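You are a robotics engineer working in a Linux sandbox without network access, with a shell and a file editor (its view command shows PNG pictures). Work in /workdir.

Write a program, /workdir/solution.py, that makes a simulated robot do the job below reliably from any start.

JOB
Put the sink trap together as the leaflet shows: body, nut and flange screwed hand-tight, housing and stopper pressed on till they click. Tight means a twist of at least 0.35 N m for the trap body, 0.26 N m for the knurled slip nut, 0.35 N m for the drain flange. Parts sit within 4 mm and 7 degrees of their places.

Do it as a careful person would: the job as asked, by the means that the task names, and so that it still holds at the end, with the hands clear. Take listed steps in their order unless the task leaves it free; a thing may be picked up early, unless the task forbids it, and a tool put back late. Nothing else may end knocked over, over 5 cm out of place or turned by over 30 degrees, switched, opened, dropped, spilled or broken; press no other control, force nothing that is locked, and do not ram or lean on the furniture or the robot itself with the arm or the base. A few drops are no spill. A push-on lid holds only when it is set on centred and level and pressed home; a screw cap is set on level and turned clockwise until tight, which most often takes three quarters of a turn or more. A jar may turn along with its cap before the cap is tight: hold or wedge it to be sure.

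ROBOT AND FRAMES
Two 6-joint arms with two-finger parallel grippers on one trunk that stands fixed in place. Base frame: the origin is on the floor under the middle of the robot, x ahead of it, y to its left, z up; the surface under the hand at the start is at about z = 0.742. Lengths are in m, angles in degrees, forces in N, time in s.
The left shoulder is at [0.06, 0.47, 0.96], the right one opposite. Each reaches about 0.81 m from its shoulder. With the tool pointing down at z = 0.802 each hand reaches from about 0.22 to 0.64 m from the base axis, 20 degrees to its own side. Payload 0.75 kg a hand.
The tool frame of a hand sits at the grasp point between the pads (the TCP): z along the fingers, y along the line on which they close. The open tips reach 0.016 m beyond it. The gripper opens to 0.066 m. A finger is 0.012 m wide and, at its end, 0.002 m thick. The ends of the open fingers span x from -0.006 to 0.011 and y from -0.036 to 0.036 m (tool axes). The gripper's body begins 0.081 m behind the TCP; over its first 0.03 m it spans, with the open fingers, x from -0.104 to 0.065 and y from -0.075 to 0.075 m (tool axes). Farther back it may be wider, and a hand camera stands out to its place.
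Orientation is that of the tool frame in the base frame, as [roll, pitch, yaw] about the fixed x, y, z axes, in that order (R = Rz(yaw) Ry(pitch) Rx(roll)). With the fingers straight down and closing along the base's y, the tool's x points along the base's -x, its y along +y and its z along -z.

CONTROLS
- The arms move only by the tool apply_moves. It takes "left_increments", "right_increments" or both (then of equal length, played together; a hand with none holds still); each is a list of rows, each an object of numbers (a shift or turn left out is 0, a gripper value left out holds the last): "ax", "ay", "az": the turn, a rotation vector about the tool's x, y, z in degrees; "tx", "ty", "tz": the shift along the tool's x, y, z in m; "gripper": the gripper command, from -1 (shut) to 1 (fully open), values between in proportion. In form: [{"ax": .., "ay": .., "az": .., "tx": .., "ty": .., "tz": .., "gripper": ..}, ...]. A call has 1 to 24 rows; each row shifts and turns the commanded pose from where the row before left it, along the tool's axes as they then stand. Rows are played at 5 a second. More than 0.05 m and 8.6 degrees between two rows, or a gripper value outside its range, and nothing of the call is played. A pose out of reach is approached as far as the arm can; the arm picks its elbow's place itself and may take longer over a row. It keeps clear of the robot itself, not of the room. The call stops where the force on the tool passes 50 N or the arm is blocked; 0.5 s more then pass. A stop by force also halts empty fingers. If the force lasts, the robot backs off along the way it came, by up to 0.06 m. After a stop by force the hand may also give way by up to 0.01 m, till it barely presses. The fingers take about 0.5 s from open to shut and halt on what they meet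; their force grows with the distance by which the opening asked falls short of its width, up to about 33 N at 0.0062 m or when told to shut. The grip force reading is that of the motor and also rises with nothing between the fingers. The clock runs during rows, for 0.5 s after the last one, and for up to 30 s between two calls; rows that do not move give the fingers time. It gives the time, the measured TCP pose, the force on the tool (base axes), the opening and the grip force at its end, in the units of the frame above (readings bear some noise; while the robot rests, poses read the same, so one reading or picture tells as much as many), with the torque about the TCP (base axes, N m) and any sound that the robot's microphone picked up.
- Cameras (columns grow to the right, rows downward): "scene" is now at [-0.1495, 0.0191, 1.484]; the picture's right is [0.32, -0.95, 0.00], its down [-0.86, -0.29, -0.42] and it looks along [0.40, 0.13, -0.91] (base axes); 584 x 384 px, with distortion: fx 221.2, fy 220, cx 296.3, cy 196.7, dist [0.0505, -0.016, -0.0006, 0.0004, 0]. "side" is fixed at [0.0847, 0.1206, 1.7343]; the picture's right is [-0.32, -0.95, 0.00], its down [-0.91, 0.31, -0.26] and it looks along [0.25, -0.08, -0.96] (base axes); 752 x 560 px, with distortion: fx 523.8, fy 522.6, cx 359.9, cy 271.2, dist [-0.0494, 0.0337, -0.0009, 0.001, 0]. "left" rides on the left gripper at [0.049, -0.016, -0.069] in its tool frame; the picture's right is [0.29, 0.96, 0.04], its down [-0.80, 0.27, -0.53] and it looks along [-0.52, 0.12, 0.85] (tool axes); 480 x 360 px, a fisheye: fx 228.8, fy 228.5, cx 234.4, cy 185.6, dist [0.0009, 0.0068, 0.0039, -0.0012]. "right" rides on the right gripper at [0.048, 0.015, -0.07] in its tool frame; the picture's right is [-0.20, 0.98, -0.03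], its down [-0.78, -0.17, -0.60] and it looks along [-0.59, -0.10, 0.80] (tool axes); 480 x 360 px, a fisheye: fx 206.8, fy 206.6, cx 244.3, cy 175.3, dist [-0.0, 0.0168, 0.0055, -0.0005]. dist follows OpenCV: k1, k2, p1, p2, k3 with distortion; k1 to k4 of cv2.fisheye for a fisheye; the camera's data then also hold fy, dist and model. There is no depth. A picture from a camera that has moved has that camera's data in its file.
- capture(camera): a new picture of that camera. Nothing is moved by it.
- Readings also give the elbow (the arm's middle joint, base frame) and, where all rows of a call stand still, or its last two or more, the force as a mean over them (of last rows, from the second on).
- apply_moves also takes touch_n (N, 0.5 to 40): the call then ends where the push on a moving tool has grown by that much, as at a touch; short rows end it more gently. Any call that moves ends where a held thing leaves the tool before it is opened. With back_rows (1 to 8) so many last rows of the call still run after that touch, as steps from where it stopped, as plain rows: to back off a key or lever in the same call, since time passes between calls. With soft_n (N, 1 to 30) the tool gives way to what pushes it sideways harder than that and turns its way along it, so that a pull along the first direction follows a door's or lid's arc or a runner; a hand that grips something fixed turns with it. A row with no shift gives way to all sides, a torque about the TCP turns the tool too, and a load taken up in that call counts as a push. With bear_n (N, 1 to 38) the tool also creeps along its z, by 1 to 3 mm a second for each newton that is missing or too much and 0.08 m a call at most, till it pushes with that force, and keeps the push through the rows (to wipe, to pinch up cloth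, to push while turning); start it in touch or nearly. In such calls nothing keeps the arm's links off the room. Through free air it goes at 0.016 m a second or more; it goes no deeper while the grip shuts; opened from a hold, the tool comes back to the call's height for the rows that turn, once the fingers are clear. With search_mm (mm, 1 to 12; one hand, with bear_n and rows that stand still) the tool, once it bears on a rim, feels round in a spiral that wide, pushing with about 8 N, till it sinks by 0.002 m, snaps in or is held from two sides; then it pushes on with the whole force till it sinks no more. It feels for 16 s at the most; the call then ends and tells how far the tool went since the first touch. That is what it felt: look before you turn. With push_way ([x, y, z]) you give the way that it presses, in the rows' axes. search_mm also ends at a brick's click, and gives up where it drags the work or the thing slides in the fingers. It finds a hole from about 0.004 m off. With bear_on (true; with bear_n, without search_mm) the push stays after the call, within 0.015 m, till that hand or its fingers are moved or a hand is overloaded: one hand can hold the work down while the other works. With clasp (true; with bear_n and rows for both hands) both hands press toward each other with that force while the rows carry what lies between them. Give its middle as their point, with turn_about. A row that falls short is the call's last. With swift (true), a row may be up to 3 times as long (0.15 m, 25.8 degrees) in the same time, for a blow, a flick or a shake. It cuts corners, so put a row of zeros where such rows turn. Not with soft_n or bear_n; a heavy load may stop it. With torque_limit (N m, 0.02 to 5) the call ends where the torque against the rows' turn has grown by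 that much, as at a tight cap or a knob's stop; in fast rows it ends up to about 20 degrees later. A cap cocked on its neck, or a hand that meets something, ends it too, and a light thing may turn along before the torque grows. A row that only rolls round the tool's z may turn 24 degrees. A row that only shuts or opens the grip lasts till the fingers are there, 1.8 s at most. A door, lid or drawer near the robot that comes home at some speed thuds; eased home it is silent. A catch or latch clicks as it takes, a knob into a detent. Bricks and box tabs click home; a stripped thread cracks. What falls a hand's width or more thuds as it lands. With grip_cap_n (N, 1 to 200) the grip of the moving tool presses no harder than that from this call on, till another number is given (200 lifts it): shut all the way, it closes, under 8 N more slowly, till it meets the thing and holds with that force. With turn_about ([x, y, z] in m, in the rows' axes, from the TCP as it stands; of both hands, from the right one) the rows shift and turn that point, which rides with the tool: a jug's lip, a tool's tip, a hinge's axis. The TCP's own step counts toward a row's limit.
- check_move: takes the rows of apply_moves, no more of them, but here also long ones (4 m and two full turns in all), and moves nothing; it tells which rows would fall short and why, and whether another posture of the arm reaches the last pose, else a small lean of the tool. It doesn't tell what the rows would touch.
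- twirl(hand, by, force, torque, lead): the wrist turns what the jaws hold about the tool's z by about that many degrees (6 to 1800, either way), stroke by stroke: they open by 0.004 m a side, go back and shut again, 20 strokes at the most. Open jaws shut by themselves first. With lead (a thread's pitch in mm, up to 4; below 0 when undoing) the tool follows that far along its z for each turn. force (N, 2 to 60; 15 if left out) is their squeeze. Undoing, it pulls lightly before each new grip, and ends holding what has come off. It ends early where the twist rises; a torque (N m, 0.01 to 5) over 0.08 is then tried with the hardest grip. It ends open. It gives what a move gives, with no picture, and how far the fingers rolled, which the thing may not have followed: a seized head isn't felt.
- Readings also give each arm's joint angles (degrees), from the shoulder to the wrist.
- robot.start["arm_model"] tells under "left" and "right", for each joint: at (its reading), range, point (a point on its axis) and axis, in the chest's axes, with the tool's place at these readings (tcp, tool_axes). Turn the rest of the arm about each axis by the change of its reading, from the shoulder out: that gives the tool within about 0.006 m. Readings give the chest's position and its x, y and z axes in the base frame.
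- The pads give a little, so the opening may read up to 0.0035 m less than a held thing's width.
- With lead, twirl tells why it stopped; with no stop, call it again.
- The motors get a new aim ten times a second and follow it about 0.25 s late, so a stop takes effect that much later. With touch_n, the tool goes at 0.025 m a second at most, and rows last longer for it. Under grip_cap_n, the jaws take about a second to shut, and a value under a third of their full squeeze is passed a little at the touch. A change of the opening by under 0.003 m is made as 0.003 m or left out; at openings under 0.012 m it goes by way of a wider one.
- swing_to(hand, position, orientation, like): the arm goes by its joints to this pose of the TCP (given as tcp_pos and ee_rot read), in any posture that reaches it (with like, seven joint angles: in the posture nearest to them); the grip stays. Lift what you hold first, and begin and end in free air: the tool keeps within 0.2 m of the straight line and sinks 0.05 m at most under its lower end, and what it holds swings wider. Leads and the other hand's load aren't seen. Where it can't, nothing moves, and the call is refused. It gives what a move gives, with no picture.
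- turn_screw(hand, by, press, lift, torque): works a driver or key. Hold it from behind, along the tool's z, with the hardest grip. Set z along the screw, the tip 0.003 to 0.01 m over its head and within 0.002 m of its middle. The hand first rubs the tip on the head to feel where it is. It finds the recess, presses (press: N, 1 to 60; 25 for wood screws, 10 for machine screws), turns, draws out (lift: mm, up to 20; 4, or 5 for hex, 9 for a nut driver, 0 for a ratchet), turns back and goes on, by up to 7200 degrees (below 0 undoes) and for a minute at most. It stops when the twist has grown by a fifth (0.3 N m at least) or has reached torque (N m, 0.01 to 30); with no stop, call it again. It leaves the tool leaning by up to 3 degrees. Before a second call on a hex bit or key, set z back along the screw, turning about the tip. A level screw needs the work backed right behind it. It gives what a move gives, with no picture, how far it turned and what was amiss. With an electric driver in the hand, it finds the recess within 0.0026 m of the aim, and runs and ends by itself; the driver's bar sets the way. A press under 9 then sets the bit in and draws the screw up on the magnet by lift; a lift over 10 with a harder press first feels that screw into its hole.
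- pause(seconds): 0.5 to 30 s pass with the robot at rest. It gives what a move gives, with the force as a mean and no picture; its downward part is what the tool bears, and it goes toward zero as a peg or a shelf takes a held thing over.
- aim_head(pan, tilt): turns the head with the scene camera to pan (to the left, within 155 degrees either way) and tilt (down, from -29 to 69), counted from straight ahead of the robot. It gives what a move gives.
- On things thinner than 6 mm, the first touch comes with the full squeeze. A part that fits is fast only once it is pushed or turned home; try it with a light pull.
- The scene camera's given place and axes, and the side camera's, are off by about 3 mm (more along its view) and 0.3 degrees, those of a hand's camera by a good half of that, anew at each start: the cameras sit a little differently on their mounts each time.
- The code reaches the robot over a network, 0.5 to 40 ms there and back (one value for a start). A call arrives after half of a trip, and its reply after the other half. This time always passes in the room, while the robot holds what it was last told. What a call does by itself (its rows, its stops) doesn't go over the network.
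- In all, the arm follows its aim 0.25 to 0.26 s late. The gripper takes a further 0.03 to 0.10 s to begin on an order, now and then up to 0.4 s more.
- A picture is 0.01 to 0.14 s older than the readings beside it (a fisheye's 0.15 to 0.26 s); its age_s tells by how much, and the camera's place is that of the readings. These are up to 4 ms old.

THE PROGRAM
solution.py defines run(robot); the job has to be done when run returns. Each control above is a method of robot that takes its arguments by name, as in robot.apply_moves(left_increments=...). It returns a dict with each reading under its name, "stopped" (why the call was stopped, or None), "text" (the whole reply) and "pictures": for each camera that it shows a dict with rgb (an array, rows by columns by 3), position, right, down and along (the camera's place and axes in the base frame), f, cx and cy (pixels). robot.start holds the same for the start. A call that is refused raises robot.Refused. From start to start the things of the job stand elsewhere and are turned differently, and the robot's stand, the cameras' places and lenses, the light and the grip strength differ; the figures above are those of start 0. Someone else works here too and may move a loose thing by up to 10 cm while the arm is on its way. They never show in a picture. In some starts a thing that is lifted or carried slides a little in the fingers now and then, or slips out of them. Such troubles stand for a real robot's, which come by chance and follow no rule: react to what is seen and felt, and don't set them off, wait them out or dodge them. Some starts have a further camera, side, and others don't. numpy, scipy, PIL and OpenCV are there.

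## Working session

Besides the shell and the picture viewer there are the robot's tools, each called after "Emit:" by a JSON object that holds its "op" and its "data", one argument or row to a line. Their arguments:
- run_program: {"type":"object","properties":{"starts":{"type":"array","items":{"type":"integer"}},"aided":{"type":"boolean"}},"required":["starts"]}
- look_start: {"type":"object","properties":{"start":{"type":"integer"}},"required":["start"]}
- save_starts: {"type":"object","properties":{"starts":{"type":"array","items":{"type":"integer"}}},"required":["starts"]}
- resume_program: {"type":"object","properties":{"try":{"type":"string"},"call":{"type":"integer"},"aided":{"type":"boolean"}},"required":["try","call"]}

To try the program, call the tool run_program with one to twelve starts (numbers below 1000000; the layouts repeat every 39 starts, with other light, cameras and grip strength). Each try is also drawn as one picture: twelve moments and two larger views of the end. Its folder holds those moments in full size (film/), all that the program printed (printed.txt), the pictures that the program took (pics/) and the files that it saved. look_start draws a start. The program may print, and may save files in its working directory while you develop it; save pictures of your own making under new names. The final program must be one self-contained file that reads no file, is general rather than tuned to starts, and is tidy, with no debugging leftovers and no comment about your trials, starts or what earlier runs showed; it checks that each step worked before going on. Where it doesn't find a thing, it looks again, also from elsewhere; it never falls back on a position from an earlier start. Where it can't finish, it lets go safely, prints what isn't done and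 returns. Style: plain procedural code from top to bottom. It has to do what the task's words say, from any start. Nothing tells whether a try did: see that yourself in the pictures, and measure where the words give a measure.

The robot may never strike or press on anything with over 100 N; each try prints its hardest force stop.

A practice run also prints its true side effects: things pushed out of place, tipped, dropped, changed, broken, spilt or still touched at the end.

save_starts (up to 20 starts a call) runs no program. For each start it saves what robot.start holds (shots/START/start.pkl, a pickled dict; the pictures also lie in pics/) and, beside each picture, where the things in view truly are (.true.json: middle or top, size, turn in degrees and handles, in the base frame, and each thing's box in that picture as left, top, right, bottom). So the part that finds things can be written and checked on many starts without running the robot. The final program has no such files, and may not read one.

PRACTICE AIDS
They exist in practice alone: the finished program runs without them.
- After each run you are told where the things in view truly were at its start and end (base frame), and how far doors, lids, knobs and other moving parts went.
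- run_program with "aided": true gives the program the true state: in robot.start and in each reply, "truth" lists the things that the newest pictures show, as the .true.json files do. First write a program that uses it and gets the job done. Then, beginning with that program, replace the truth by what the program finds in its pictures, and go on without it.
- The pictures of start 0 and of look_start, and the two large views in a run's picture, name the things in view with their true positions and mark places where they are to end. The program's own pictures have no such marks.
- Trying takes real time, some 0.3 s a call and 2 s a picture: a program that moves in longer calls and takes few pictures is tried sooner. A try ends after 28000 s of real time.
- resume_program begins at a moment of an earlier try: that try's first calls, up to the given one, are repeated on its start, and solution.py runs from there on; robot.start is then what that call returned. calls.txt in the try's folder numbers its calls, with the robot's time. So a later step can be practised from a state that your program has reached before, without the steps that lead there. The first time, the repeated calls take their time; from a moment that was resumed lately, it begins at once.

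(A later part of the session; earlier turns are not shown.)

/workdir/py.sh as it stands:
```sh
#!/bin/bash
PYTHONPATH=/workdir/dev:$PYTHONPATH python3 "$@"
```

```bash
cd /workdir && cat src/70_look.py src/75_grasp.py; cat dev/harness.py dev/tf.sh dev/tr.sh
```

```text
# ---------------------------------------------------------------- close looks

def outward(arm, point):
    return np.arctan2(*(point - arm.shoulder)[1::-1])


def viewpoints(job, arm, parts):
    """Two tool poses, well apart, from which the hand's camera sees much of the parts' outlines."""
    target, options = top_of(job, parts[0]), []
    tool, load = tool_pose(arm), load_points(job, arm)
    shot = Record(arm=arm, lens=arm.lens, gap=arm.gap, clear=None, reads={a.name: a.read for a in job.arms})
    for lean in (0, 15, 30, 40, 50):
        yaw = outward(arm, target)
        rotation = leaning(yaw, lean * DEG)
        lowest = (np.vstack([hand_points(arm.gap)[0], load]) @ rotation[2]).min()
        for back in (-50, -25, 0, 25, 50):
            for aside in (-60, -30, 30, 60):
                place = target + about(2, yaw) @ [-back * MM, aside * MM, 16 * MM - lowest]
                q = solve(arm, pose(rotation, place))
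                if q is None or q[4] < 20 * DEG or spare_reach(arm, q) < 22 * MM:
                    continue
                if clearance(job, arm, pose(rotation, place), arm.gap, load=load) < 10 * MM:
                    continue
                shot.reads[arm.name] = q - joint_errors(arm, q) @ arm.errors[:9]
                eye = camera_pose(shot)[:3, 3]
                seen = sum(len(in_sight(job, shot, part, job.parts.values(), 6 * MM)[0]) for part in parts)
                options.append((seen / length(eye - target), unit(eye - target), pose(rotation, place)))
    pairs = [(one, two) for k, one in enumerate(options) for two in options[:k]]
    if not pairs:
        raise RuntimeError("the %s hand can't get a view of the %s" % (arm.name, parts[0].name))
    best = max(pairs, key=lambda p: p[0][0] * p[1][0] * min(length(p[0][1] - p[1][1]), 0.6))
    return sorted((option[2] for option in best), key=lambda view: length(view[:3, 3] - tool[:3, 3]))


def two_views(job, arm, parts):
    shots = []
    for view in viewpoints(job, arm, parts):
        travel(job, arm, view)
        shots.append(snap(job, arm))
    return shots


def refit(job, shots, parts, wide=0.0, tilt=0.01 * DEG, high=0.2 * MM):
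    """Bring parts that hang together into line with the pictures; wide and high: how far off they may be."""
    others, before = list(job.parts.values()), place_of(parts[0], shots[0])
    if wide:
        rough_fit(job, shots, parts, others, wide, high)
    score = fit_parts(job, shots, parts, others, doubt=1.2 * MM + 10 * MM * tilt, tilt=tilt, lift=high)
    trace_fit(job, shots, parts, before, score)
    return score


def see_load(job, arm, shots):
    """See how the held part sits in the fingers, in which it may have slid; returns the fit's score."""
    part, before = arm.holds, arm.holds.frame
    firm, frame = refit(job, shots, [part], tilt=(3 if part.name in RINGS else 0.7) * DEG, high=1.5 * MM), part.frame
    part.frame = before
    slid = refit(job, shots, [part], wide=7 * MM, tilt=7 * DEG, high=7 * MM)
    if slid < firm + 0.05:
        part.frame = frame
    return max(firm, slid)


def check_load(job, arm, shots):
    if see_load(job, arm, shots) < FOUND or not grips(job, arm, arm.holds):
        raise RuntimeError("the %s doesn't show in the fingers" % arm.holds.name)


def on_axis(job, height):
    """A point on the trap's axis, at a height in mm of the nominal size."""
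    return job.parts["cup"].frame[:3, 3] + height * MM * job.scale * UP


def height_of(job, point):
    return (point[2] - job.parts["cup"].frame[2, 3]) / MM / job.scale


def trap_parts(job):
    return [job.parts[name] for name in job.built]


def parts_near(job, part):
    """A part of the trap and the firm parts that are about as high, the topmost first."""
    parts = [each for each in trap_parts(job) if each is part or each.name not in RINGS + ("strainer",)]
    parts.sort(key=lambda each: -top_of(job, each)[2])
    return [each for each in parts if abs(top_of(job, each) - top_of(job, part))[2] < 50 * MM]


def centre_trap(job, point):
    for part in trap_parts(job):
        part.frame = pose(np.eye(3), [point[0], point[1], part.frame[2, 3]])


def check_trap(job, shots, part, high=0.2 * MM, error=0.2 * MM):
    """Find the trap's axis where it passes through a part, whose height on the trap may be off by high.
    Returns how much higher, within an error, the whole trap shows to this hand than it was reckoned."""
    parts = parts_near(job, part)
    frames = [each.frame for each in parts]
    for wide in (0, 36 * MM):
        for each, frame in zip(parts, frames):
            each.frame = frame
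        rough_fit(job, shots, parts, job.parts.values(), wide, 0)
        if refit(job, shots, parts, wide=9 * MM, high=error) > SURE:
            break
    higher = (parts[0].frame - frames[0])[2, 3] * UP
    centre_trap(job, parts[0].frame[:3, 3])
    score = refit(job, shots, [part], high=high)
    centre_trap(job, part.frame[:3, 3])
    move_parts(parts, pose(np.eye(3), -higher))
    if score < FOUND:
        raise RuntimeError("the %s doesn't show where it was" % part.name)
    return higher


def outlet_heading(job, shots):
    """Which way the trap body's outlet points."""
    body, angles = job.parts["body"], np.arange(72) * 5 * DEG
    outlet = Record(name="outlet", shape=np.array([(11.5, 13, 20, 48, 0, 0)]) * MM)
    frames = [body.frame @ pose(about(2, angle) @ about(1, np.pi / 2), 30 * MM * job.scale * UP) for angle in angles]
    return angles[np.argmax([try_shifts(job, shots, [copy_at(outlet, frame)], [body], np.zeros((1, 3)), 1.0, 2 * MM)
                             for frame in frames])]


def see_gasket(job, shots, seat):
    """How far the gasket's top lies above its seat, and how that grows toward x and y, in mm. The neck hides
    the far side of a seated gasket, so its outer edge is sought there at all heights."""
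    gasket, lifts, found = job.parts["gasket"], np.arange(-3, 20, 0.4), 0
    out = np.array([heading(angle) for angle in np.arange(72) * 5 * DEG])
    for shot in shots:
        cup = copy_at(job.parts["cup"], job.parts["cup"].frame)
        fit_parts(job, [shot], [cup], [job.parts["strainer"]], doubt=1.2 * MM, tilt=0.01 * DEG, lift=0.01 * MM)
        eye = apply(inverse(cup.frame), camera_pose(shot)[:3, 3])
        points = job.scale * (gasket.shape[0, 1] * out + (seat - 0.4 + lifts[:, None, None]) * MM * UP)
        hidden = behind(job.scale * cup.shape[-1:] * [1, 1.08, 1, 1, 1, 1], points.reshape(-1, 3), eye)
        seen = ~hidden.reshape(-1, len(out)) & (out[:, :2] @ unit(eye[:2]) < 0.2)
        edges = along_edges(shot, apply(cup.frame, points), np.cross(UP, out))
        found = found + (edges - 0.35) * seen
    planes = lattice((10, 8, 8), 0.5) + [8, 0, 0]
    rows = np.round((planes[:, :1] + planes[:, 1:] @ out[:, :2].T - lifts[0]) / 0.4).astype(int)
    inside = (rows.min(1) >= 0) & (rows.max(1) < len(lifts))
    return planes[inside][found[rows[inside], np.arange(len(out))].sum(1).argmax()]


def see_ring(job, shots, ring):
    """How far the washer or the seal lies above its seat, and how that grows toward x and y, in mm.
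    It is sought in its seat and cocked on the rim."""
    rim, radius = top_of(job, job.parts[STEPS[ring.name].on]), ring.shape[0, 0] * job.scale
    others, shifts = [part for part in trap_parts(job) if part is not ring], lattice((6, 6, 1.5), 1.5) * MM
    trials = [copy_at(ring, pose(turn_onto(UP, UP - slope * heading(angle)), rim - 0.9 * radius * slope * UP))
              for slope in (0.1, 0.25, 0.4, 0.6) for angle in np.arange(12) * 30 * DEG] + [copy_at(ring, ring.frame)]
    scores = np.array([try_shifts(job, shots, [trial], others, shifts) for trial in trials])
    best = trials[scores.max(1).argmax()]
    best.frame = shifted(best.frame, shifts[scores.max(0).argmax()])
    score = fit_parts(job, shots, [best], others, doubt=1.5 * MM, tilt=8 * DEG)
    trace_fit(job, shots, [best], ring.frame, score)
    return np.r_[max((best.frame - ring.frame)[2, 3], 0), -radius * best.frame[:2, 2]] / MM * (score > SURE)


# ---------------------------------------------------------------- taking parts

# Height of the fingertips above the underside of a part that is carried, in mm at the nominal size.
GRIP_AT = dict(cup=22, strainer=43, gasket=0, body=45.5, pipe=55, washer=1.5, nut=3, housing=19, seal=2,
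               flange=13, stopper=16)


def grip_width(job, part, level=None):
    """How wide a part is between fingers whose tips are at a level."""
    if part.name in RINGS:
        return (part.shape[0, 1] - part.shape[0, 0]) * job.scale
    return 2 * job.scale * part.shape[part.shape[:, 3] > (level or GRIP_AT[part.name]) * MM, 1].max()


def grip_opening(job, part, level=None):
    return min(grip_width(job, part, level) + 14 * MM, OPEN)


def grip_pose(job, arm, part, frame, yaw, lean):
    """Tool pose that takes a part, lying at this frame, round its middle or, if a ring, by its wall.
    The lean counts from the part's axis."""
    rotation = turn_onto(UP, frame[:3, 2]) @ leaning(yaw, lean)
    point = apply(frame, (GRIP_AT[part.name] * MM * job.scale + 4 * MM * abs(np.sin(lean))) * UP)
    if part.name in RINGS:
        point = point - np.sign(arm.mount[1, 3]) * rotation[:, 1] * part.shape[0, :2].mean() * job.scale
        return pose(rotation, point - rotation @ TIP)
    deeper = min(np.interp(abs(lean) / DEG, (45, 80), (0, 7)) * MM, grip_width(job, part) / 4)
    return pose(rotation, point - rotation @ (TIP + [(8 * MM - deeper) * np.sin(lean) - 1 * MM, 0, -deeper]))


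def strain_of(arm, tool):
    """How awkward a pose is for the arm: near the end of its reach, or with the forearm twisted."""
    q = solve(arm, tool)
    if q is None or q[4] < 10 * DEG:
        return np.inf
    return (0.025 / spare_reach(arm, q)) ** 2 + q[3] ** 2 + 0.03 * q[5] ** 2 + (0.3 / q[4]) ** 2


def easiest(job, arm, part, frame, yaws, lean, skip):
    """The cost and the heading of the grip that the arm takes most easily and with most room.
    Neither finger may reach below the part."""
    best, gap, options = (np.inf, 0), grip_opening(job, part), []
    for yaw in yaws:
        tool = grip_pose(job, arm, part, frame, yaw, lean)
        if apply(tool, TIP)[2] - abs(tool[2, 1]) * gap / 2 > heights(job, copy_at(part, frame))[0] - 1 * MM:
            options.append((max(strain_of(arm, tool), strain_of(arm, shifted(tool, 30 * MM * UP))), yaw, tool))
    for strain, yaw, tool in sorted(options):
        if strain >= best[0]:
            break
        room = min(clearance(job, arm, shifted(tool, z * UP), gap, skip) for z in (0, 30 * MM))
        if room > -5 * MM:
            best = min(best, (strain + (19 * MM / (room + 7 * MM)) ** 4, yaw))
    return best


def best_grasp(job, part, start, target, leans=(0, 10, 20, 30, 40, 50)):
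    """Choose the arm, the hand's lean and its headings for taking a part at one frame and setting it at another.
    A ring is set down with the hand heading outward, so that the arm's first joint alone can draw it aside."""
    options, yaws = [], np.arange(24) * 15 * DEG
    for arm in job.arms:
        last_yaws = outward(arm, target[:3, 3]) + (yaws[:1] if part.name in RINGS else yaws)
        for lean in np.array(leans) * DEG:
            first, yaw = easiest(job, arm, part, start, outward(arm, start[:3, 3]) + yaws, lean, [part.name])
            last, then = easiest(job, arm, part, target, last_yaws, lean, [part.name] + job.built)
            options.append(Record(cost=first + 1.5 * last + 2 * lean ** 2, arm=arm, lean=lean, yaw=yaw, then=then,
                                  target=target))
    return min(options, key=lambda option: option.cost)


def grips(job, arm, part, level=None):
    width = grip_width(job, part, level)
    return max(width - 4.5 * MM, 0.4 * MM) < arm.gap < width + 2.5 * MM


def shut_on(job, arm, part, level=None):
    set_fingers(job, arm, 0)
    trace(job, arm, "shut", grip_width(job, part, level))
    if not grips(job, arm, part, level):
        raise RuntimeError("the fingers didn't shut on the %s" % part.name)


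def take(job, part, grasp):
    """Look at a part from just above, pick it up and see how it sits in the fingers."""
    if np.isinf(grasp.cost):
        raise RuntimeError("no hand can take the %s to its place" % part.name)
    arm = grasp.arm
    trace(job, arm, "===== take " + part.name + " " + arm.name, grasp.lean / DEG, grasp.yaw / DEG, grasp.then / DEG, grasp.cost)
    park(job, other_arm(job, arm))
    goal = grip_pose(job, arm, part, part.frame, grasp.yaw, grasp.lean)
    above = (heights(job, part)[1] - apply(goal, TIP)[2] + 2 * MM + 6 * MM * abs(goal[2, 0])) * UP
    set_fingers(job, arm, max(grip_opening(job, part), 40 * MM))
    travel(job, arm, shifted(goal, above + run_up(arm, goal)))
    if refit(job, [snap(job, arm)], [part], wide=8 * MM, high=5 * MM) < FOUND:
        raise RuntimeError("the %s doesn't show where it was" % part.name)
    goal = grip_pose(job, arm, part, part.frame, grasp.yaw, grasp.lean)
    set_fingers(job, arm, grip_opening(job, part))
    line_up(job, arm, shifted(goal, above), 2 * MM)
    if feed(job, arm, goal) > 4 * MM:
        raise RuntimeError("the fingers didn't get round the %s" % part.name)
    shut_on(job, arm, part)
    arm.came_from = Record(target=part.frame, then=grasp.yaw)
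    part.frame, part.hand, arm.holds = inverse(tool_pose(arm)) @ part.frame, arm, part
    rise(job, arm, 25 * MM)
    check_load(job, arm, [snap(job, arm)])


def let_go(job, arm):
    part = arm.holds
    part.frame, part.hand, arm.holds = place_of(part), None, None
    set_fingers(job, arm, 13 * MM if part.name in RINGS else grip_opening(job, part))


def carry_pose(arm, target, yaw):
    """Tool pose that brings the held part to a target frame, with the hand toward a heading."""
    frame, rotation = arm.holds.frame, leaning(yaw, 0)
    rotation = turn_onto(UP, target[:3, 2]) @ turn_onto(rotation @ frame[:3, 2], UP) @ rotation
    return pose(rotation, target[:3, 3] - rotation @ frame[:3, 3])


def set_down(job, arm, plan):
    """Lower the held part to the plan's target until it is felt to rest, and let it go."""
    part, goal = arm.holds, carry_pose(arm, plan.target, plan.then)
    travel(job, arm, shifted(goal, 8 * MM * UP + run_up(arm, goal)))
    see_load(job, arm, [snap(job, arm)])
    goal = carry_pose(arm, plan.target, plan.then)
    line_up(job, arm, shifted(goal, 6 * MM * UP), 5 * MM)
    feed(job, arm, shifted(goal, -10 * MM * UP), 2)
    let_go(job, arm)
    part.frame = pose(plan.target[:3, :3], [*part.frame[:2, 3], plan.target[2, 3]])
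    rise(job, arm, heights(job, part)[1] - apply(tool_pose(arm), TIP)[2] + 20 * MM)


def board_places(job, part):
    """Free places on the board, and a cost for those with little room or near the outermost parts."""
    places = job.board_outline.mean(0) + lattice((0.2, 0.3, 0), 5 * MM)
    inside = np.array([cv2.pointPolygonTest(np.float32(job.board_outline[:, :2]), p[:2], True) for p in places])
    taken = job.rails + [middle_of(job, other) for other in job.parts.values() if other is not part]
    room = np.min([length((places - spot)[:, :2]) for spot in taken], 0)
    good = (inside > 0) & (room > 62 * MM)
    return places[good], (6 * MM / (inside[good] + 2 * MM)) ** 2 + (30 * MM / (room[good] - 58 * MM)) ** 2


def move_cup(job):
    """Stand the cup where one hand can work on the trap from straight above and the other reaches it too."""
    cup = job.parts["cup"]
    places, cost = board_places(job, cup)
    reach = np.array([length((places - arm.shoulder)[:, :2]) for arm in job.arms])
    for span, limit, ease in zip(np.sort(reach, 0), (0.555, 0.75), (0.025, 0.08)):
        cost += (ease / np.maximum(limit - span, 1e-4)) ** 2
    best = np.argmin(cost + np.maximum(0.36 - places[:, 0], 0) / 0.02)
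    job.worker = job.arms[reach[:, best].argmin()]
    grasp = best_grasp(job, cup, cup.frame, pose(np.eye(3), places[best]))
    take(job, cup, grasp)
    set_down(job, grasp.arm, grasp)
    job.built = ["cup"]


def plan_turn_over(job, part):
    """A move that stands a fallen part up or, where no hand can, lays it so that one can next time."""
    places, cost = board_places(job, part)
    cost += (length(places - middle_of(job, part)) / 0.2) ** 2 + ((places[:, 0] - 0.36) / 0.06) ** 2
    if job.built:
        cost += (0.15 / length((places - on_axis(job, 0))[:, :2])) ** 4
    upright, *others = [shifted(frame, places[cost.argmin()]) for frame in resting_frames(job, part)]
    direct = best_grasp(job, part, part.frame, upright, range(0, 90, 10))
    if direct.cost < 15:
        return direct
    frames = [frame for frame in others if frame[2, 2] > -0.3][::2]
    later = [best_grasp(job, part, frame, upright, (30, 50, 70)).cost for frame in frames]
    options = [(direct.cost, direct)]
    for k in np.argsort(later)[:5]:
        first = best_grasp(job, part, part.frame, frames[k], (-135, -120, -90, -60, 60, 90, 120, 135))
        options.append((first.cost + later[k], first))
    return min(options, key=lambda option: option[0])[1]


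def stand_up(job, part):
    for _ in range(4):
        if angle_between(part.frame[:3, 2], UP) < 25 * DEG:
            return
        grasp = plan_turn_over(job, part)
        take(job, part, grasp)
        set_down(job, grasp.arm, grasp)
        look_again(job, part)
    raise RuntimeError("the %s can't be stood up" % part.name)
LONG={'cup':'trap cup','strainer':'hair strainer','gasket':'black gasket','body':'trap body','pipe':'inlet pipe','washer':'blue slip washer','nut':'knurled slip nut','housing':'brass drain housing','seal':'red basin seal','flange':'drain flange','stopper':'pop-up stopper'}
SCALES=[.93,.948,1.056,.948,.927,.962,.945,.929,1.079,1.023,1.041,.931,.931,1.021,.948,1.072,1.079,1.021,.946,.999,1.033,.967,1.04,1.019,1.072,.931]
def true_part(truth,name,s):
    t=truth[LONG[name]]; c=np.array(t['centre'],float); y=(t['yaw']+90)*DEG
    if name=='body': c=c-10.2*MM*s*heading(y)
    c[2]-=SHAPES[name][-1][3]*MM*s/2
    return make_part(name,pose(about(2,y),c))
def tilt_of(F): return angle_between(F[:3,2],UP)/DEG
np.set_printoptions(precision=2,suppress=True,linewidth=220,sign=' ',floatmode='fixed')
import pickle,copy,time
def checkpoint(job):
    r=job.robot; sh=getattr(job,'shots',None); job.robot=None; job.shots=None
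    pickle.dump(job,open('state_%d.pkl'%r.n,'wb')); job.robot=r; job.shots=sh; print('checkpoint',r.n)
def restore(robot,run,n):
    job=pickle.load(open('/workdir/runs/%s/state_%d.pkl'%(run,n),'rb')); job.robot=Logged(robot); job.robot.n=n; job.heard=''
    for p in job.parts.values(): p.shape=np.array(SHAPES[p.name])*MM
    return job
def near_views(shots,p,n=8):
    c=p.frame[:3,3]+UP*p.shape[-1,3]
    v=[s for s in shots if sample(clear_view(s),project(s,c[None]))[0]>0]
    return sorted(v,key=lambda s:length(camera_pose(s)[:3,3]-c))[:n]
def parts_from_truth(job,shots,truth):
    job.scale=truth['inlet pipe']['size'][2]/.075
    off=np.zeros(3)
    for it in range(3):
        job.parts={}; d=[]
        for n in SHAPES:
            p=true_part(truth,n,job.scale); c=p.frame[:3,3].copy(); p.frame[:3,3]+=off
            fit_parts(job,near_views(shots,p),[p],doubt=(5,3,2)[it]*MM,tilt=(8 if truth[LONG[n]].get('tilt',0)>3 else .1)*DEG,size=.01 if it==1 and n in('seal','gasket') else 1e-5); job.parts[n]=p; d.append(p.frame[:3,3]-c)
        off=np.median(d,0)
    job.off=off; job.board=job.parts['seal'].frame[2,3]-7.5*MM
def setup(robot):
    robot=Logged(robot); s=robot.start
    job=Record(robot=robot,heard='',arms=[make_arm(s,h) for h in('left','right')]); take_readings(job,s)
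    for a in job.arms: swing(job,a,PARKED)
    shots=[x for a in job.arms for x in survey(job,a)]
    cal=calibrate(job,shots); parts_from_truth(job,shots,robot.truth); map_surroundings(job,cal.points); job.built=[]; print('scale',job.scale,'off',job.off/MM)
    checkpoint(job); return job
def state(job,arm,tag=''):
    T=tool_pose(arm); r=job.reply
    snd=[l for l in r['text'].split('\n') if 'ound' in l or 'click' in l or 'hear' in l]
    print(job.robot.n,tag,'tip',(apply(T,TIP)-[0,0,job.board])/MM,'gap %.1f gf %.1f'%(arm.gap/MM,r[arm.name+'_gripper_force']),'F',arm.force,'M',arm.moment,'dq',(arm.aim-arm.read)/DEG,r['stopped'] or '',*snd)
VERBOSE=[True]
def trace(job,arm,tag,*v):
    r=job.reply; snd=[l for l in r['text'].split('\n') if 'ound' in l or 'click' in l or 'hear' in l]
    if tag=='down': tag='  down want %.1f miss %s push %.1f'%(v[0]/MM,v[1]/MM,v[2])
    elif tag=='shut': tag='shut w %.1f'%(v[0]/MM)
    else: tag=tag+' '+' '.join(str(np.round(x,2)) for x in v)
    print(job.robot.n,tag,'| z %.1f'%((apply(tool_pose(arm),TIP)[2]-job.board)/MM/job.scale),'gap %.1f'%(arm.gap/MM),'F',arm.force,'Mz %.2f'%arm.moment[2],r['stopped'] or '',*snd,file=LOG(),flush=True)
_log=[]
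def LOG():
    if not _log: _log.append(open('trace.txt','w'))
    return _log[0]
def say(*a): print(*a,file=LOG(),flush=True)
def trace_fit(job,shots,parts,b,sc):
    a=place_of(parts[0],shots[0])
    say(job.robot.n,'fit',parts[0].name,'x%d'%len(parts),'held' if parts[0].hand else '','score %.2f'%sc,'moved',(a[:3,3]-b[:3,3])/MM,'tilt',a[:2,2]/DEG,'z %.1f'%((a[2,3]-job.board)/MM/job.scale),truth_note(job,parts[0],a))
    job.robot.note('look',errors=[x.errors for x in job.arms],scale=job.scale,fit=[p.name for p in parts],parts={p.name:(p.frame,p.hand and p.hand.name) for p in job.parts.values()},label=parts[0].name+' %.2f'%sc,count=len(shots))
def tell(job,*names):
    T=job.robot.truth; c=true_part(T,'cup',job.scale).frame[:3,3]
    for n in names:
        if LONG[n] in T: t=T[LONG[n]]; say('  true',n,(true_part(T,n,job.scale).frame[:3,3]-(c if n!='cup' else 0))/MM/(job.scale if n!='cup' else 1),'yaw',t['yaw'],'tilt',t.get('tilt'),'@',t['n'])
def truth_note(job,p,a):
    t=job.robot.truth.get(LONG[p.name])
    if not t or t['n']<job.robot.n-1 or not hasattr(job,'off'): return ''
    c=true_part(job.robot.truth,p.name,job.scale).frame[:3,3]+UP*p.shape[-1,3]*job.scale/2
    return '| err %s ttilt %s yaw %s'%((apply(place_of(p),UP*p.shape[-1,3]*job.scale/2)-c-job.off)/MM,t.get('tilt'),t['yaw'])
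def trace_found(job,*ts):
  for t in ts:
    say('  found',t.name,'%.2f'%t.merit,t.frame[:3,3]/MM-[0,0,job.board/MM],'tilt %.0f'%tilt_of(t.frame))
def trace_trouble(job,e):
    import traceback
    print('   at call',job.robot.n); say(job.robot.n,'TROUBLE',e,[f.name for f in traceback.extract_tb(e.__traceback__)][1:])
    if job.robot.truth and hasattr(job,'scale'): job.robot.capture(camera='scene'); tell(job,*SHAPES)
def trace_done(job,part):
    print(part.name,'done at %.0f s'%job.reply['t'],end=' ')
    if job.robot.truth: tell(job,*job.built[-2:])
    checkpoint(job)
_run,_find=run,find_everything
def find_everything(job):
    _find(job); T=job.robot.truth
    if T:
        d=np.array([middle_of(job,p)-(T[LONG[n]]['centre'] if n!='body' else middle_of(job,true_part(T,n,job.scale))) for n,p in job.parts.items()]); job.off=np.median(d,0)
        print('off',job.off/MM,'worst %.1f'%(length(d-job.off).max()/MM),end=' ')
    print('scale %.3f'%job.scale,end=' '); checkpoint(job)
def run(robot): _run(Logged(robot))
#!/bin/bash
# tf.sh RUN first last: full trace
awk -v a=${2:-0} -v b=${3:-99999} '{if ($1+0>0) n=$1} n>=a && n<=b' /workdir/runs/$1/trace.txt | grep -v '  true\|found' | cut -c1-${4:-150}
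#!/bin/bash
# tr.sh RUN [first last]: short trace
awk -v a=${2:-0} -v b=${3:-99999} '{if ($1+0>0) n=$1} n>=a && n<=b' /workdir/runs/$1/trace.txt | grep -v ' down \|found\| fit \| turn \| bear \|reached\| shut ' | sed 's/ | z .* F / F/' | cut -c1-150
```

```bash
cd /workdir && cat dev/audit.py tmp/h1.py; dev/tr.sh 058_start43 204 1270 | grep -v '  true' | cut -c1-90
```

```text
from off import *
import re
for k in sys.argv[1:]:
    d=rundir(k); L=read(d); T={}; Y={}; s=None
    pairs=dict(body='cup',nut='body',flange='housing'); hist={p:{} for p in pairs}
    for n,name,kw,r in L:
        now={t['name']:t for t in r.get('truth') or []}; T.update(now)
        if s is None and 'inlet pipe' in now: s=now['inlet pipe']['size'][2]/.075
        for p,ref in pairs.items():
            if LONG[p] in now and LONG[ref] in now: hist[p][n]=now[LONG[ref]]['yaw']-now[LONG[p]]['yaw']
    tw={}; rings={}; rests={}
    for l in open(d+'/trace.txt'):
        w=l.split()
        if '===== take' in l: cur=w[3]
        if w[1]=='turn': tw.setdefault(cur,[]).append((int(w[0]),float(w[2]),float(re.search(r'Mz (\S+)',l)[1]),float(w[5])))
        if w[1]=='ring': rings.setdefault(cur[0],[]).append(w[2][:2] if w[2]=='spread' else w[2][0]+'%.0f'%float(w[3]))
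        if w[1]=='rests': rests.setdefault(cur[:3],[]).append(round(float(w[2])))
    out=[]
    for p,v in tw.items():
        v=np.array(v); after=[y for n,y in hist[p].items() if n>=v[-1,0]]
        out.append('%s %.0f° %.2f/%.2f back %s'%(p,v[-1,1],np.convolve(v[-12:,2],[.5,.5]).max(),np.convolve(-v[-12:,3],[.5,.5]).max(),'%.0f'%((after[0]-after[-1]+180)%360-180) if after else '?'))
    if T:
        c=true_part(T,'cup',s).frame[:3,3]
        e={p:(true_part(T,p,s).frame[:3,3]-c-UP*STEPS[p].home*MM*s)/MM for p in SHAPES}; wp=max(e,key=lambda p:length(e[p])); wt=max(SHAPES,key=lambda p:T[LONG[p]].get('tilt',0))
        out.append('off %s %.1f tilt %s %d'%(wp,length(e[wp]),wt,T[LONG[wt]].get('tilt',0)))
    print(k,' | '.join(out)); print('     ',*[a+':'+' '.join(b) for a,b in rings.items()],{a:b for a,b in rests.items() if len(b)>1} or '')
# h1.py RUN a b part [ref]: true pose history of a part relative to another, only bigger changes
from off import *
k=sys.argv[1]; a,b=int(sys.argv[2]),int(sys.argv[3]); p=LONG[sys.argv[4]]; ref=LONG[sys.argv[5]] if len(sys.argv)>5 else None
last=None; T={}; c=0
for n,name,kw,r in read(rundir(k)):
    now={t['name']:t for t in r.get('truth') or []}; T.update(now)
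    if a<=n<=b and p in now and (ref is None or ref in now):
        s=np.r_[(np.array(T[p]['centre'])-(T[ref]['centre'] if ref else 0))*1000,T[p].get('tilt',0)].round().astype(int)
        if last is None or (abs(s-last)>[2,2,1,2]).any():
            last=s; c+=1
            if c<45: print(n,*s,end='; ')
print()
204 seated 0.83 -1.56 F[-2.60 -2.40  1.00] Mz -0.01 
204 ===== take gasket left 40.0 188.32 -58.47 2.59 F[ 3.90  0.10  0.60] Mz 0.03 
286 hooked [ 0.61  0.92 -8.77] [-0.85 -0.52 -0.00] F[ 1.30 -2.40  1.00] Mz 0.02 
296 ring seen 8.5 3.61 56.31 F[-3.90 -3.70  0.10] Mz -0.02 
317 ring felt 7.29 F[  1.10   1.90  13.80] Mz 0.01 
326 ring seen 7.0 2.12 45.0 F[-2.10 -1.90  0.90] Mz -0.01 
354 ring seen 7.0 1.8 56.31 F[ 2.60  3.20 -1.50] Mz 0.04 
373 ring felt 5.85 F[  0.80   0.70  15.40] Mz 0.01 
381 ring seen 6.0 2.06 75.96 F[ 3.20  3.70 -1.50] Mz 0.03 
400 ring felt 5.58 F[-0.60 -0.70 17.20] Mz -0.06 
409 ring seen 6.0 2.06 75.96 F[-0.20 -0.20  0.80] Mz -0.02 
436 ring seen 6.0 2.06 75.96 F[-1.40 -1.80  0.50] Mz 0.00 
457 ring felt 5.37 F[-0.90  0.20 20.00] Mz -0.03 
466 ring seen 6.0 1.5 90.0 F[-3.20 -3.00  0.80] Mz -0.03 
482 ring felt 5.59 F[-0.10  0.10 13.40] Mz -0.03 
491 ring seen 5.5 2.06 75.96 F[ 3.30  2.70 -1.60] Mz -0.01 
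528 ring seen 6.0 2.06 75.96 F[ 1.70  1.40  1.80] Mz 0.00 
548 ring felt 5.3 F[-2.90 -3.30 16.10] Mz 0.00 
557 ring seen 6.0 2.06 75.96 F[-1.20 -2.50  0.40] Mz 0.02 
579 ring felt 5.12 F[  0.20   0.30  17.50] Mz -0.04 
582 TROUBLE the gasket isn't felt in its seat ['add_part', 'seat_ring']
627 shows on trap 0.57 [ 0.00 -0.06 36.88] F[ 4.46  2.70 -0.90] Mz 0.00 
665 shows on trap 0.55 [-0.14  0.12 35.47] F[ 4.44  3.19 -0.74] Mz -0.03 
671 ring seen 6.0 2.06 75.96 F[-2.50 -2.20  0.80] Mz -0.02 
688 ring felt 5.67 F[  0.70   0.90  14.20] Mz -0.03 
697 ring seen 5.5 2.06 75.96 F[ 4.10  5.00 -0.30] Mz 0.00 
740 ring seen 6.0 2.06 75.96 F[-2.80 -3.10  0.50] Mz 0.03 
761 ring felt 5.6 F[  0.70   0.00  14.40] Mz 0.01 
770 ring seen 6.0 2.06 75.96 F[-1.70 -1.60  0.30] Mz -0.02 
789 ring felt 5.36 F[  1.20   0.20  14.60] Mz 0.01 
798 ring seen 5.5 2.06 75.96 F[ 0.30  0.30  0.00] Mz -0.02 
827 ring seen 6.0 2.06 75.96 F[ 4.50  3.40 -1.40] Mz -0.03 
848 ring felt 5.34 F[  0.30   1.20  15.20] Mz -0.01 
857 ring seen 6.0 2.06 75.96 F[ 1.50  0.90  0.80] Mz 0.00 
876 ring felt 5.5 F[  0.90   0.60  14.80] Mz -0.02 
885 ring seen 6.0 2.06 75.96 F[-3.70 -4.70  1.20] Mz -0.02 
911 ring seen 5.5 2.06 75.96 F[ 0.20  1.30 -0.80] Mz 0.00 
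930 ring felt 5.13 F[  2.60   2.60  14.10] Mz -0.03 
939 ring seen 5.5 2.06 75.96 F[-2.90 -2.80  0.50] Mz -0.01 
959 ring felt 5.09 F[  0.00   0.50  16.60] Mz -0.05 
962 TROUBLE the gasket isn't felt in its seat ['add_part', 'seat_ring']
1007 shows on trap 0.57 [ 0.04 -0.07 37.00] F[ 4.21  2.73 -1.11] Mz -0.02 
1007 ===== take gasket right 20.0 355.09 45.86 1.1 F[ 4.21  2.73 -1.11] Mz -0.02 
1011 TROUBLE the gasket doesn't show where it was ['add_part', 'take']
1056 shows on trap 0.59 [-0.02 -0.06 36.92] F[ 3.77  2.50 -1.13] Mz 0.02 
1094 shows on trap 0.55 [-0.15  0.05 35.48] F[ 4.43  2.89 -0.81] Mz 0.02 
1100 ring seen 6.0 2.06 75.96 F[ 0.40  1.10  1.40] Mz 0.01 
1126 ring felt 5.17 F[  1.10   0.70  14.60] Mz 0.00 
1135 ring seen 5.5 2.06 75.96 F[ 5.20  5.20 -1.00] Mz -0.02 
1163 ring seen 5.5 2.06 75.96 F[ 3.40  3.00 -1.30] Mz 0.01 
1189 ring felt 5.31 F[  1.60   0.10  14.90] Mz 0.00 
1198 ring seen 5.5 2.06 75.96 F[ 2.30  2.10  1.20] Mz 0.02 
1221 ring felt 3.03 F[  1.26   1.82  28.23] Mz 0.00 
1230 ring seen 4.5 1.0 90.0 F[-0.80 -1.10  0.00] Mz 0.02 
1256 ring felt 0.51 F[  1.80   2.21  29.75] Mz -0.01 
1264 ring seen 1.0 3.35 26.57 F[-2.40 -1.90 -0.70] Mz 0.00 
1264 ===== take body left 30.0 -36.14 -53.81 1.95 F[ 0.80 -1.20 -1.70] Mz 0.01 
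```

```bash
cd /workdir && ./py.sh dev/audit.py 58_22 58_23 58_24 58_25 58_43 58_46 58_52 58_53; ./py.sh tmp/h1.py 58_43 286 1270 gasket cup; dev/tr.sh 058_start46 200 700 | grep -v '  true' | cut -c1-90;  ./py.sh tmp/h1.py 58_46 200 800 gasket cup
```

```text
58_22 body 1249° 0.70/0.59 back -3 | nut 1258° 0.53/0.45 back 0 | flange 1236° 0.56/0.48 back 1 | off strainer 1.4 tilt cup 0
      g:s7 f1 s2 w:s0 f-0 s0 s:s0 f0 s0 
58_23 body 1314° 0.57/0.49 back -4 | nut 1316° 0.46/0.42 back 0 | flange 1305° 0.58/0.53 back 0 | off flange 1.8 tilt cup 0
      g:s8 f-1 s0 w:s0 f-2 s0 s:s2 f-1 s1 
58_24 body 1249° 0.58/0.52 back -3 | nut 1257° 0.47/0.36 back 1 | flange 1237° 0.70/0.60 back 0 | off strainer 1.7 tilt cup 0
      g:s5 f1 s0 w:s0 f1 s0 n:f1 s:s1 f1 s1 
58_25 body 1254° 0.57/0.49 back 0 | nut 1110° 0.49/0.43 back 0 | flange 961° 0.61/0.51 back 0 | off strainer 1.6 tilt cup 0
      g:s6 f0 s0 w:s34 sp s35 sp s0 f-0 s0 s:s1 f0 s0 
58_43 body 1215° 0.55/0.47 back -2 | nut 1266° 0.55/0.48 back 0 | flange 989° 0.59/0.53 back 0 | off housing 1.4 tilt cup 0
      g:s8 f7 s7 s7 f6 s6 f6 s6 s6 f5 s6 f6 s6 s6 f5 s6 f5 s6 f6 s6 s6 f6 s6 f5 s6 s6 f5 s6 f6 s6 s6 f5 s6 f5 s6 f5 s6 s6 f5 s6 f3 s4 f1 s1 w:s0 f-0 s0 s:s1 f1 s1 
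58_46 body 1122° 0.64/0.57 back -4 | nut 1124° 0.47/0.41 back 1 | flange 1069° 0.70/0.60 back 1 | off stopper 1.5 tilt gasket 180
      g:s-0 f-3 s-2 s-2 f8 s-2 f-3 s-2 s8 f-1 s0 w:s0 f-2 s0 s:s2 f-1 s1 
58_52 body 1299° 0.67/0.55 back -7 | nut 1297° 0.40/0.33 back 1 | flange 1293° 0.59/0.47 back 0 | off seal 1.4 tilt cup 0
      g:s6 f-0 s2 w:s0 f-1 s0 s:s1 f-0 s1 
58_53 body 1119° 0.60/0.52 back -4 | nut 1106° 0.46/0.39 back 0 | flange 1052° 0.69/0.59 back 0 | off flange 1.6 tilt cup 0
      g:s6 f1 s6 s6 f8 s4 f1 s0 w:s0 f1 s1 n:f0 s:s1 f0 s1 
286 0 1 23 8; 314 0 1 21 5; 371 0 0 20 1; 1221 0 1 17 1; 1256 0 0 15 1; 
219 TROUBLE the left arm was stopped: stopped in row 11 (left hand): the held thing left t
265 shows on trap 0.58 [-0.13 -0.08 35.66] F[ 0.50  0.23 -1.93] Mz -0.02 
303 shows on trap 0.6 [-0.10 -0.15 35.93] F[ 0.58 -0.06 -2.20] Mz 0.01 
311 ring seen -0.5 0.5 90.0 F[-0.20  0.60  1.00] Mz 0.02 
330 ring felt -3.37 F[ 1.10 -1.20  1.20] Mz 0.00 
338 ring seen -2.0 1.12 63.43 F[ 4.40 -4.60 -0.70] Mz -0.03 
338 TROUBLE the gasket isn't felt in its seat ['add_part', 'seat_ring']
383 shows on trap 0.55 [-0.12 -0.05 34.95] F[ 0.03 -0.20 -2.34] Mz 0.03 
421 shows on trap 0.57 [-0.20 -0.15 35.59] F[ 0.24  0.15 -1.90] Mz 0.00 
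429 ring seen -1.5 1.41 45.0 F[-0.80  1.00  0.80] Mz 0.04 
448 ring felt 8.06 F[ 2.30 -3.60 14.90] Mz -0.05 
456 ring seen -1.5 1.12 26.57 F[ 2.10 -0.60 -2.60] Mz 0.06 
475 ring felt -3.3 F[ 1.50 -0.90  2.70] Mz -0.01 
483 ring seen -1.5 1.41 45.0 F[ 2.00 -2.40 -2.30] Mz 0.00 
483 TROUBLE the gasket isn't felt in its seat ['add_part', 'seat_ring']
528 shows on trap 0.59 [-0.07 -0.08 35.60] F[ 0.49 -0.03 -1.77] Mz -0.03 
528 ===== take gasket left 0.0 162.96 -42.97 1.2 F[ 0.49 -0.03 -1.77] Mz -0.03 
569 hooked [ 1.28  0.86 -8.71] [-0.68 -0.73 -0.00] F[ 0.40 -1.60  1.50] Mz -0.02 
577 ring seen 8.0 2.92 59.04 F[ 4.20 -4.10 -1.00] Mz 0.01 
619 ring felt -1.14 F[ 1.50 -1.80 19.00] Mz 0.06 
627 ring seen 0.5 3.2 -51.34 F[ 0.20  0.10 -1.70] Mz -0.03 
627 ===== take body left 30.0 -46.67 31.99 2.68 F[ 0.20  0.10 -1.70] Mz -0.03 
665 rests 0.45 F[-3.20  2.90  5.50] Mz 0.03 
200 -89 218 -15 0; 213 -86 215 10 1; 215 44 9 49 14; 217 -12 -60 56 30; 219 -9 -3 18 43; 326 -10 -20 9 73; 327 -4 -24 3 83; 332 0 -24 0 85; 446 1 -26 0 88; 450 1 -59 -26 180; 451 1 -55 -23 180; 548 0 -55 3 180; 550 -6 -53 53 167; 551 -13 -57 57 150; 553 45 11 50 166; 555 -2 -1 61 172; 556 -1 -2 46 172; 557 -1 -1 43 172; 558 -1 0 41 172; 559 -1 0 39 172; 560 -1 1 36 172; 561 -1 1 34 172; 565 -2 0 30 172; 566 -1 0 28 172; 567 -1 -1 26 172; 568 -1 -1 24 172; 570 0 0 22 172; 609 1 0 21 178; 612 1 0 19 176; 613 0 0 17 172; 614 0 0 15 178; 
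```

```bash
cd /workdir && dev/tf.sh 058_start25 305 332 170; dev/tr.sh 058_start25 332 560 | cut -c1-120; grep -n "shut w" runs/058_start25/trace.txt | head -9 | cut -c1-120
```

```text
310 fit cup x1  score 0.43 moved [-0.10  0.31 -0.06] tilt [-0.00 -0.00] z -0.0 | err [ 0.75 -0.33  0.50] ttilt 0 yaw 72.0
310 fit cup x1  score 0.44 moved [-0.06 -0.00 -0.05] tilt [-0.00 -0.00] z -0.1 | err [ 0.70 -0.34  0.45] ttilt 0 yaw 72.0
310 ring seen 0.5 3.04 170.54 | z 98.4 gap 66.0 F [ 1.40  3.30 -2.10] Mz 0.01 
310 ===== take body right 10.0 61.57 47.32 0.47 | z 98.4 gap 66.0 F [ 1.40  3.30 -2.10] Mz 0.01 
314 fit body x1  score 0.38 moved [-0.19  0.77 -2.15] tilt [-0.00 -0.00] z -6.9 | err [-2.20  1.66 -5.08] ttilt 8 yaw -130.0
317   down want 2.0 miss [-0.40  0.11  8.67] push 0.0 | z 61.6 gap 51.0 F [-0.20  0.10  1.60] Mz 0.03 
318   down want 2.0 miss [-0.60  0.10  6.67] push 0.0 | z 59.5 gap 51.0 F [-1.20 -0.40  2.40] Mz -0.01 
319   down want 2.0 miss [-0.41  0.49  4.78] push 0.1 | z 57.4 gap 51.0 F [ 0.20 -0.10  1.90] Mz -0.02 
320   down want 2.0 miss [-0.51 -0.07  2.87] push 0.1 | z 55.4 gap 51.0 F [ 1.00  0.10  2.10] Mz 0.00 
321   down want 2.0 miss [-0.33 -0.81 -0.22] push 0.0 | z 52.1 gap 51.0 F [-1.50 -0.50  1.00] Mz 0.01 
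322   down want 2.0 miss [-0.34 -0.51  9.91] push 0.0 | z 50.0 gap 51.0 F [ 0.50 -1.50  1.30] Mz -0.02 
323   down want 2.0 miss [ 0.05 -0.72  7.60] push 0.0 | z 47.5 gap 51.0 F [-0.80 -1.10  1.40] Mz -0.01 
324   down want 2.0 miss [ 0.38 -0.13  6.89] push 1.3 | z 46.8 gap 51.0 F [-0.60  0.70  0.50] Mz 0.03 
325   down want 2.0 miss [ 0.34 -0.19  4.30] push 0.4 | z 44.0 gap 51.0 F [ 0.00 -0.50  1.20] Mz -0.01 
326   down want 2.0 miss [ 0.46  0.27  3.28] push 0.7 | z 42.9 gap 51.0 F [ 0.70  1.00  3.70] Mz 0.05 
327   down want 2.0 miss [ 0.77  0.83  3.07] push 2.5 | z 42.7 gap 51.0 F [-0.30 -1.10  4.20] Mz -0.03 
328   down want 2.0 miss [ 1.40  1.13  2.85] push 4.2 | z 42.4 gap 51.2 F [ 0.90 -1.00  8.30] Mz -0.06 
329 shut w 37.5 | z 44.0 gap 40.0 F [ 0.13 -0.84 11.32] Mz 0.02 
329 TROUBLE the fingers didn't shut on the body ['add_part', 'take', 'shut_on']
374 ===== take body right 10.0 61.92 47.38 0.48 F[ 4.30  2.66 -0.89] Mz -0.04 
  true cup [415.00 -87.00 740.63] yaw 72.0 tilt 0 @ 394
  true strainer [ 1.07 -1.07  9.02] yaw 59.0 tilt 0 @ 394
  true gasket [  0.00   0.00  40.50] yaw -100.0 tilt 0 @ 394
  true body [-107.63   95.64   -2.00] yaw -134.0 tilt 7 @ 394
  true pipe [ 222.99  240.07    0.24] yaw -144.0 tilt 0 @ 394
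  true washer [  10.67  306.22    8.06] yaw 94.0 tilt 0 @ 394
  true nut [-90.69 -37.34  -0.07] yaw -105.0 tilt 0 @ 394
  true housing [ 134.44 -251.80    0.10] yaw -151.0 tilt 0 @ 394
  true seal [  10.67  212.32    8.63] yaw 103.0 tilt 0 @ 394
  true flange [ 71.49 -76.82   0.56] yaw -58.0 tilt 0 @ 394
  true stopper [195.25 -97.09   2.26] yaw -100.0 tilt 0 @ 394
438 ===== take body right 10.0 62.11 47.4 0.48 F[ 4.79  2.94 -1.01] Mz 0.02 
  true cup [415.00 -87.00 740.63] yaw 72.0 tilt 0 @ 457
  true strainer [ 1.07 -1.07  9.02] yaw 59.0 tilt 0 @ 457
  true gasket [  0.00   0.00  40.50] yaw -100.0 tilt 0 @ 457
  true body [-109.64   96.84   -2.00] yaw -135.0 tilt 6 @ 457
  true pipe [ 222.99  240.07    0.24] yaw -144.0 tilt 0 @ 457
  true washer [  10.67  306.22    8.06] yaw 94.0 tilt 0 @ 457
  true nut [-90.69 -37.34  -0.07] yaw -105.0 tilt 0 @ 457
  true housing [ 134.44 -251.80    0.10] yaw -151.0 tilt 0 @ 457
  true seal [  10.67  212.32    8.63] yaw 103.0 tilt 0 @ 457
  true flange [ 71.49 -76.82   0.56] yaw -58.0 tilt 0 @ 457
  true stopper [195.25 -97.09   2.26] yaw -100.0 tilt 0 @ 457
501 ===== take body right 10.0 62.86 47.39 0.48 F[ 4.19  2.72 -1.06] Mz -0.02 
540 rests -1.35 F[-2.80 -1.20  3.40] Mz 0.04 
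81:120 shut w 50.6 | z 21.1 gap 49.0 F [-4.13 -4.09  1.73] Mz 0.03 
110:157 shut w 12.0 | z 48.3 gap 10.6 F [ 0.87 -0.72  1.60] Mz -0.03 
155:213 shut w 3.6 | z 10.3 gap 2.2 F [-2.20  1.82  2.94] Mz 0.02 
247:329 shut w 37.5 | z 44.0 gap 40.0 F [ 0.13 -0.84 11.32] Mz 0.02 
285:393 shut w 37.5 | z 41.3 gap 42.4 F [-1.41 -2.27 10.17] Mz 0.01 
322:456 shut w 37.5 | z 41.8 gap 40.9 F [-2.09 -2.51  9.95] Mz -0.06 
360:520 shut w 37.5 | z 39.7 gap 34.9 F [-0.38 -1.20  8.29] Mz -0.04 
397:563 shut w 37.5 | z 92.8 gap 35.2 F [-0.74 -0.95  3.49] Mz -0.02 
422:595 shut w 37.5 | z 91.1 gap 35.8 F [-1.85 -1.04  3.07] Mz 0.00 
```

```bash
cd /workdir && ./py.sh tmp/h1.py 58_25 0 530 body; ./py.sh dev/looks.py 58_25 311 380; sed -n 1,30p src/40_parts.py
```

```text
0 327 -6 766 8; 329 326 -5 766 5; 331 323 -5 765 7; 456 319 -3 765 6; 458 314 0 762 0; 521 312 -2 782 1; 523 431 -39 832 5; 525 448 -109 840 20; 527 420 -95 847 0; 528 420 -95 832 0; 529 420 -96 830 0; 530 420 -95 828 0; 


# ---------------------------------------------------------------- parts

# Each part is a stack of tubes, in mm at the nominal size:
# inner radius, outer radius, bottom, top, and the bevels of the top's inner and outer edge.
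SHAPES = {
    "cup": [(18.8, 27, 1, 40, 0, 0), (18.8, 22.5, 40, 52, 0.7, 0.8)],
    "strainer": [(14, 17.2, 0, 17.5, 0, 0), (0, 2.5, 17.5, 41.5, 0, 0), (0, 6.4, 41.5, 55.3, 0, 0)],
    "gasket": [(23.2, 27, 0, 3, 0, 0)],
    "body": [(16.5, 27, 0, 44, 0, 3.7), (16.5, 20, 44, 56, 0.7, 0.8)],
    "pipe": [(13, 16, 0, 75, 0.6, 0.6)],
    "washer": [(16.7, 19.5, 0, 6, 0, 0)],
    "nut": [(16.4, 24.8, 0, 18, 0, 1.1)],
    "housing": [(16.4, 20, 0, 16, 0, 0), (16.4, 26.7, 16, 33, 0, 0), (16.4, 19.7, 33, 39, 0.7, 0.7)],
    "seal": [(20.5, 27, 0, 7, 0, 0)],
    "flange": [(12.5, 16, 0, 13.5, 0, 0), (12.5, 29, 13.5, 21, 1, 1)],
    "stopper": [(0, 11.8, 0, 17, 0, 0), (0, 24, 17, 24, 0, 0.9)],
}
RINGS = ("gasket", "washer", "seal")
EDGE_STEPS = np.arange(-12, 12.1, 0.5)
# Shares of a part's outline that the pictures must bear out for it to count as found, and as beyond doubt.
FOUND = 0.24
SURE = 0.35


def make_part(name, frame):
    """frame: the middle of the part's underside, in the base frame or, while a hand holds it, in the tool's."""
    return Record(name=name, shape=np.array(SHAPES[name]) * MM, frame=frame, hand=None, heading=0.0, turned=0.0)
```

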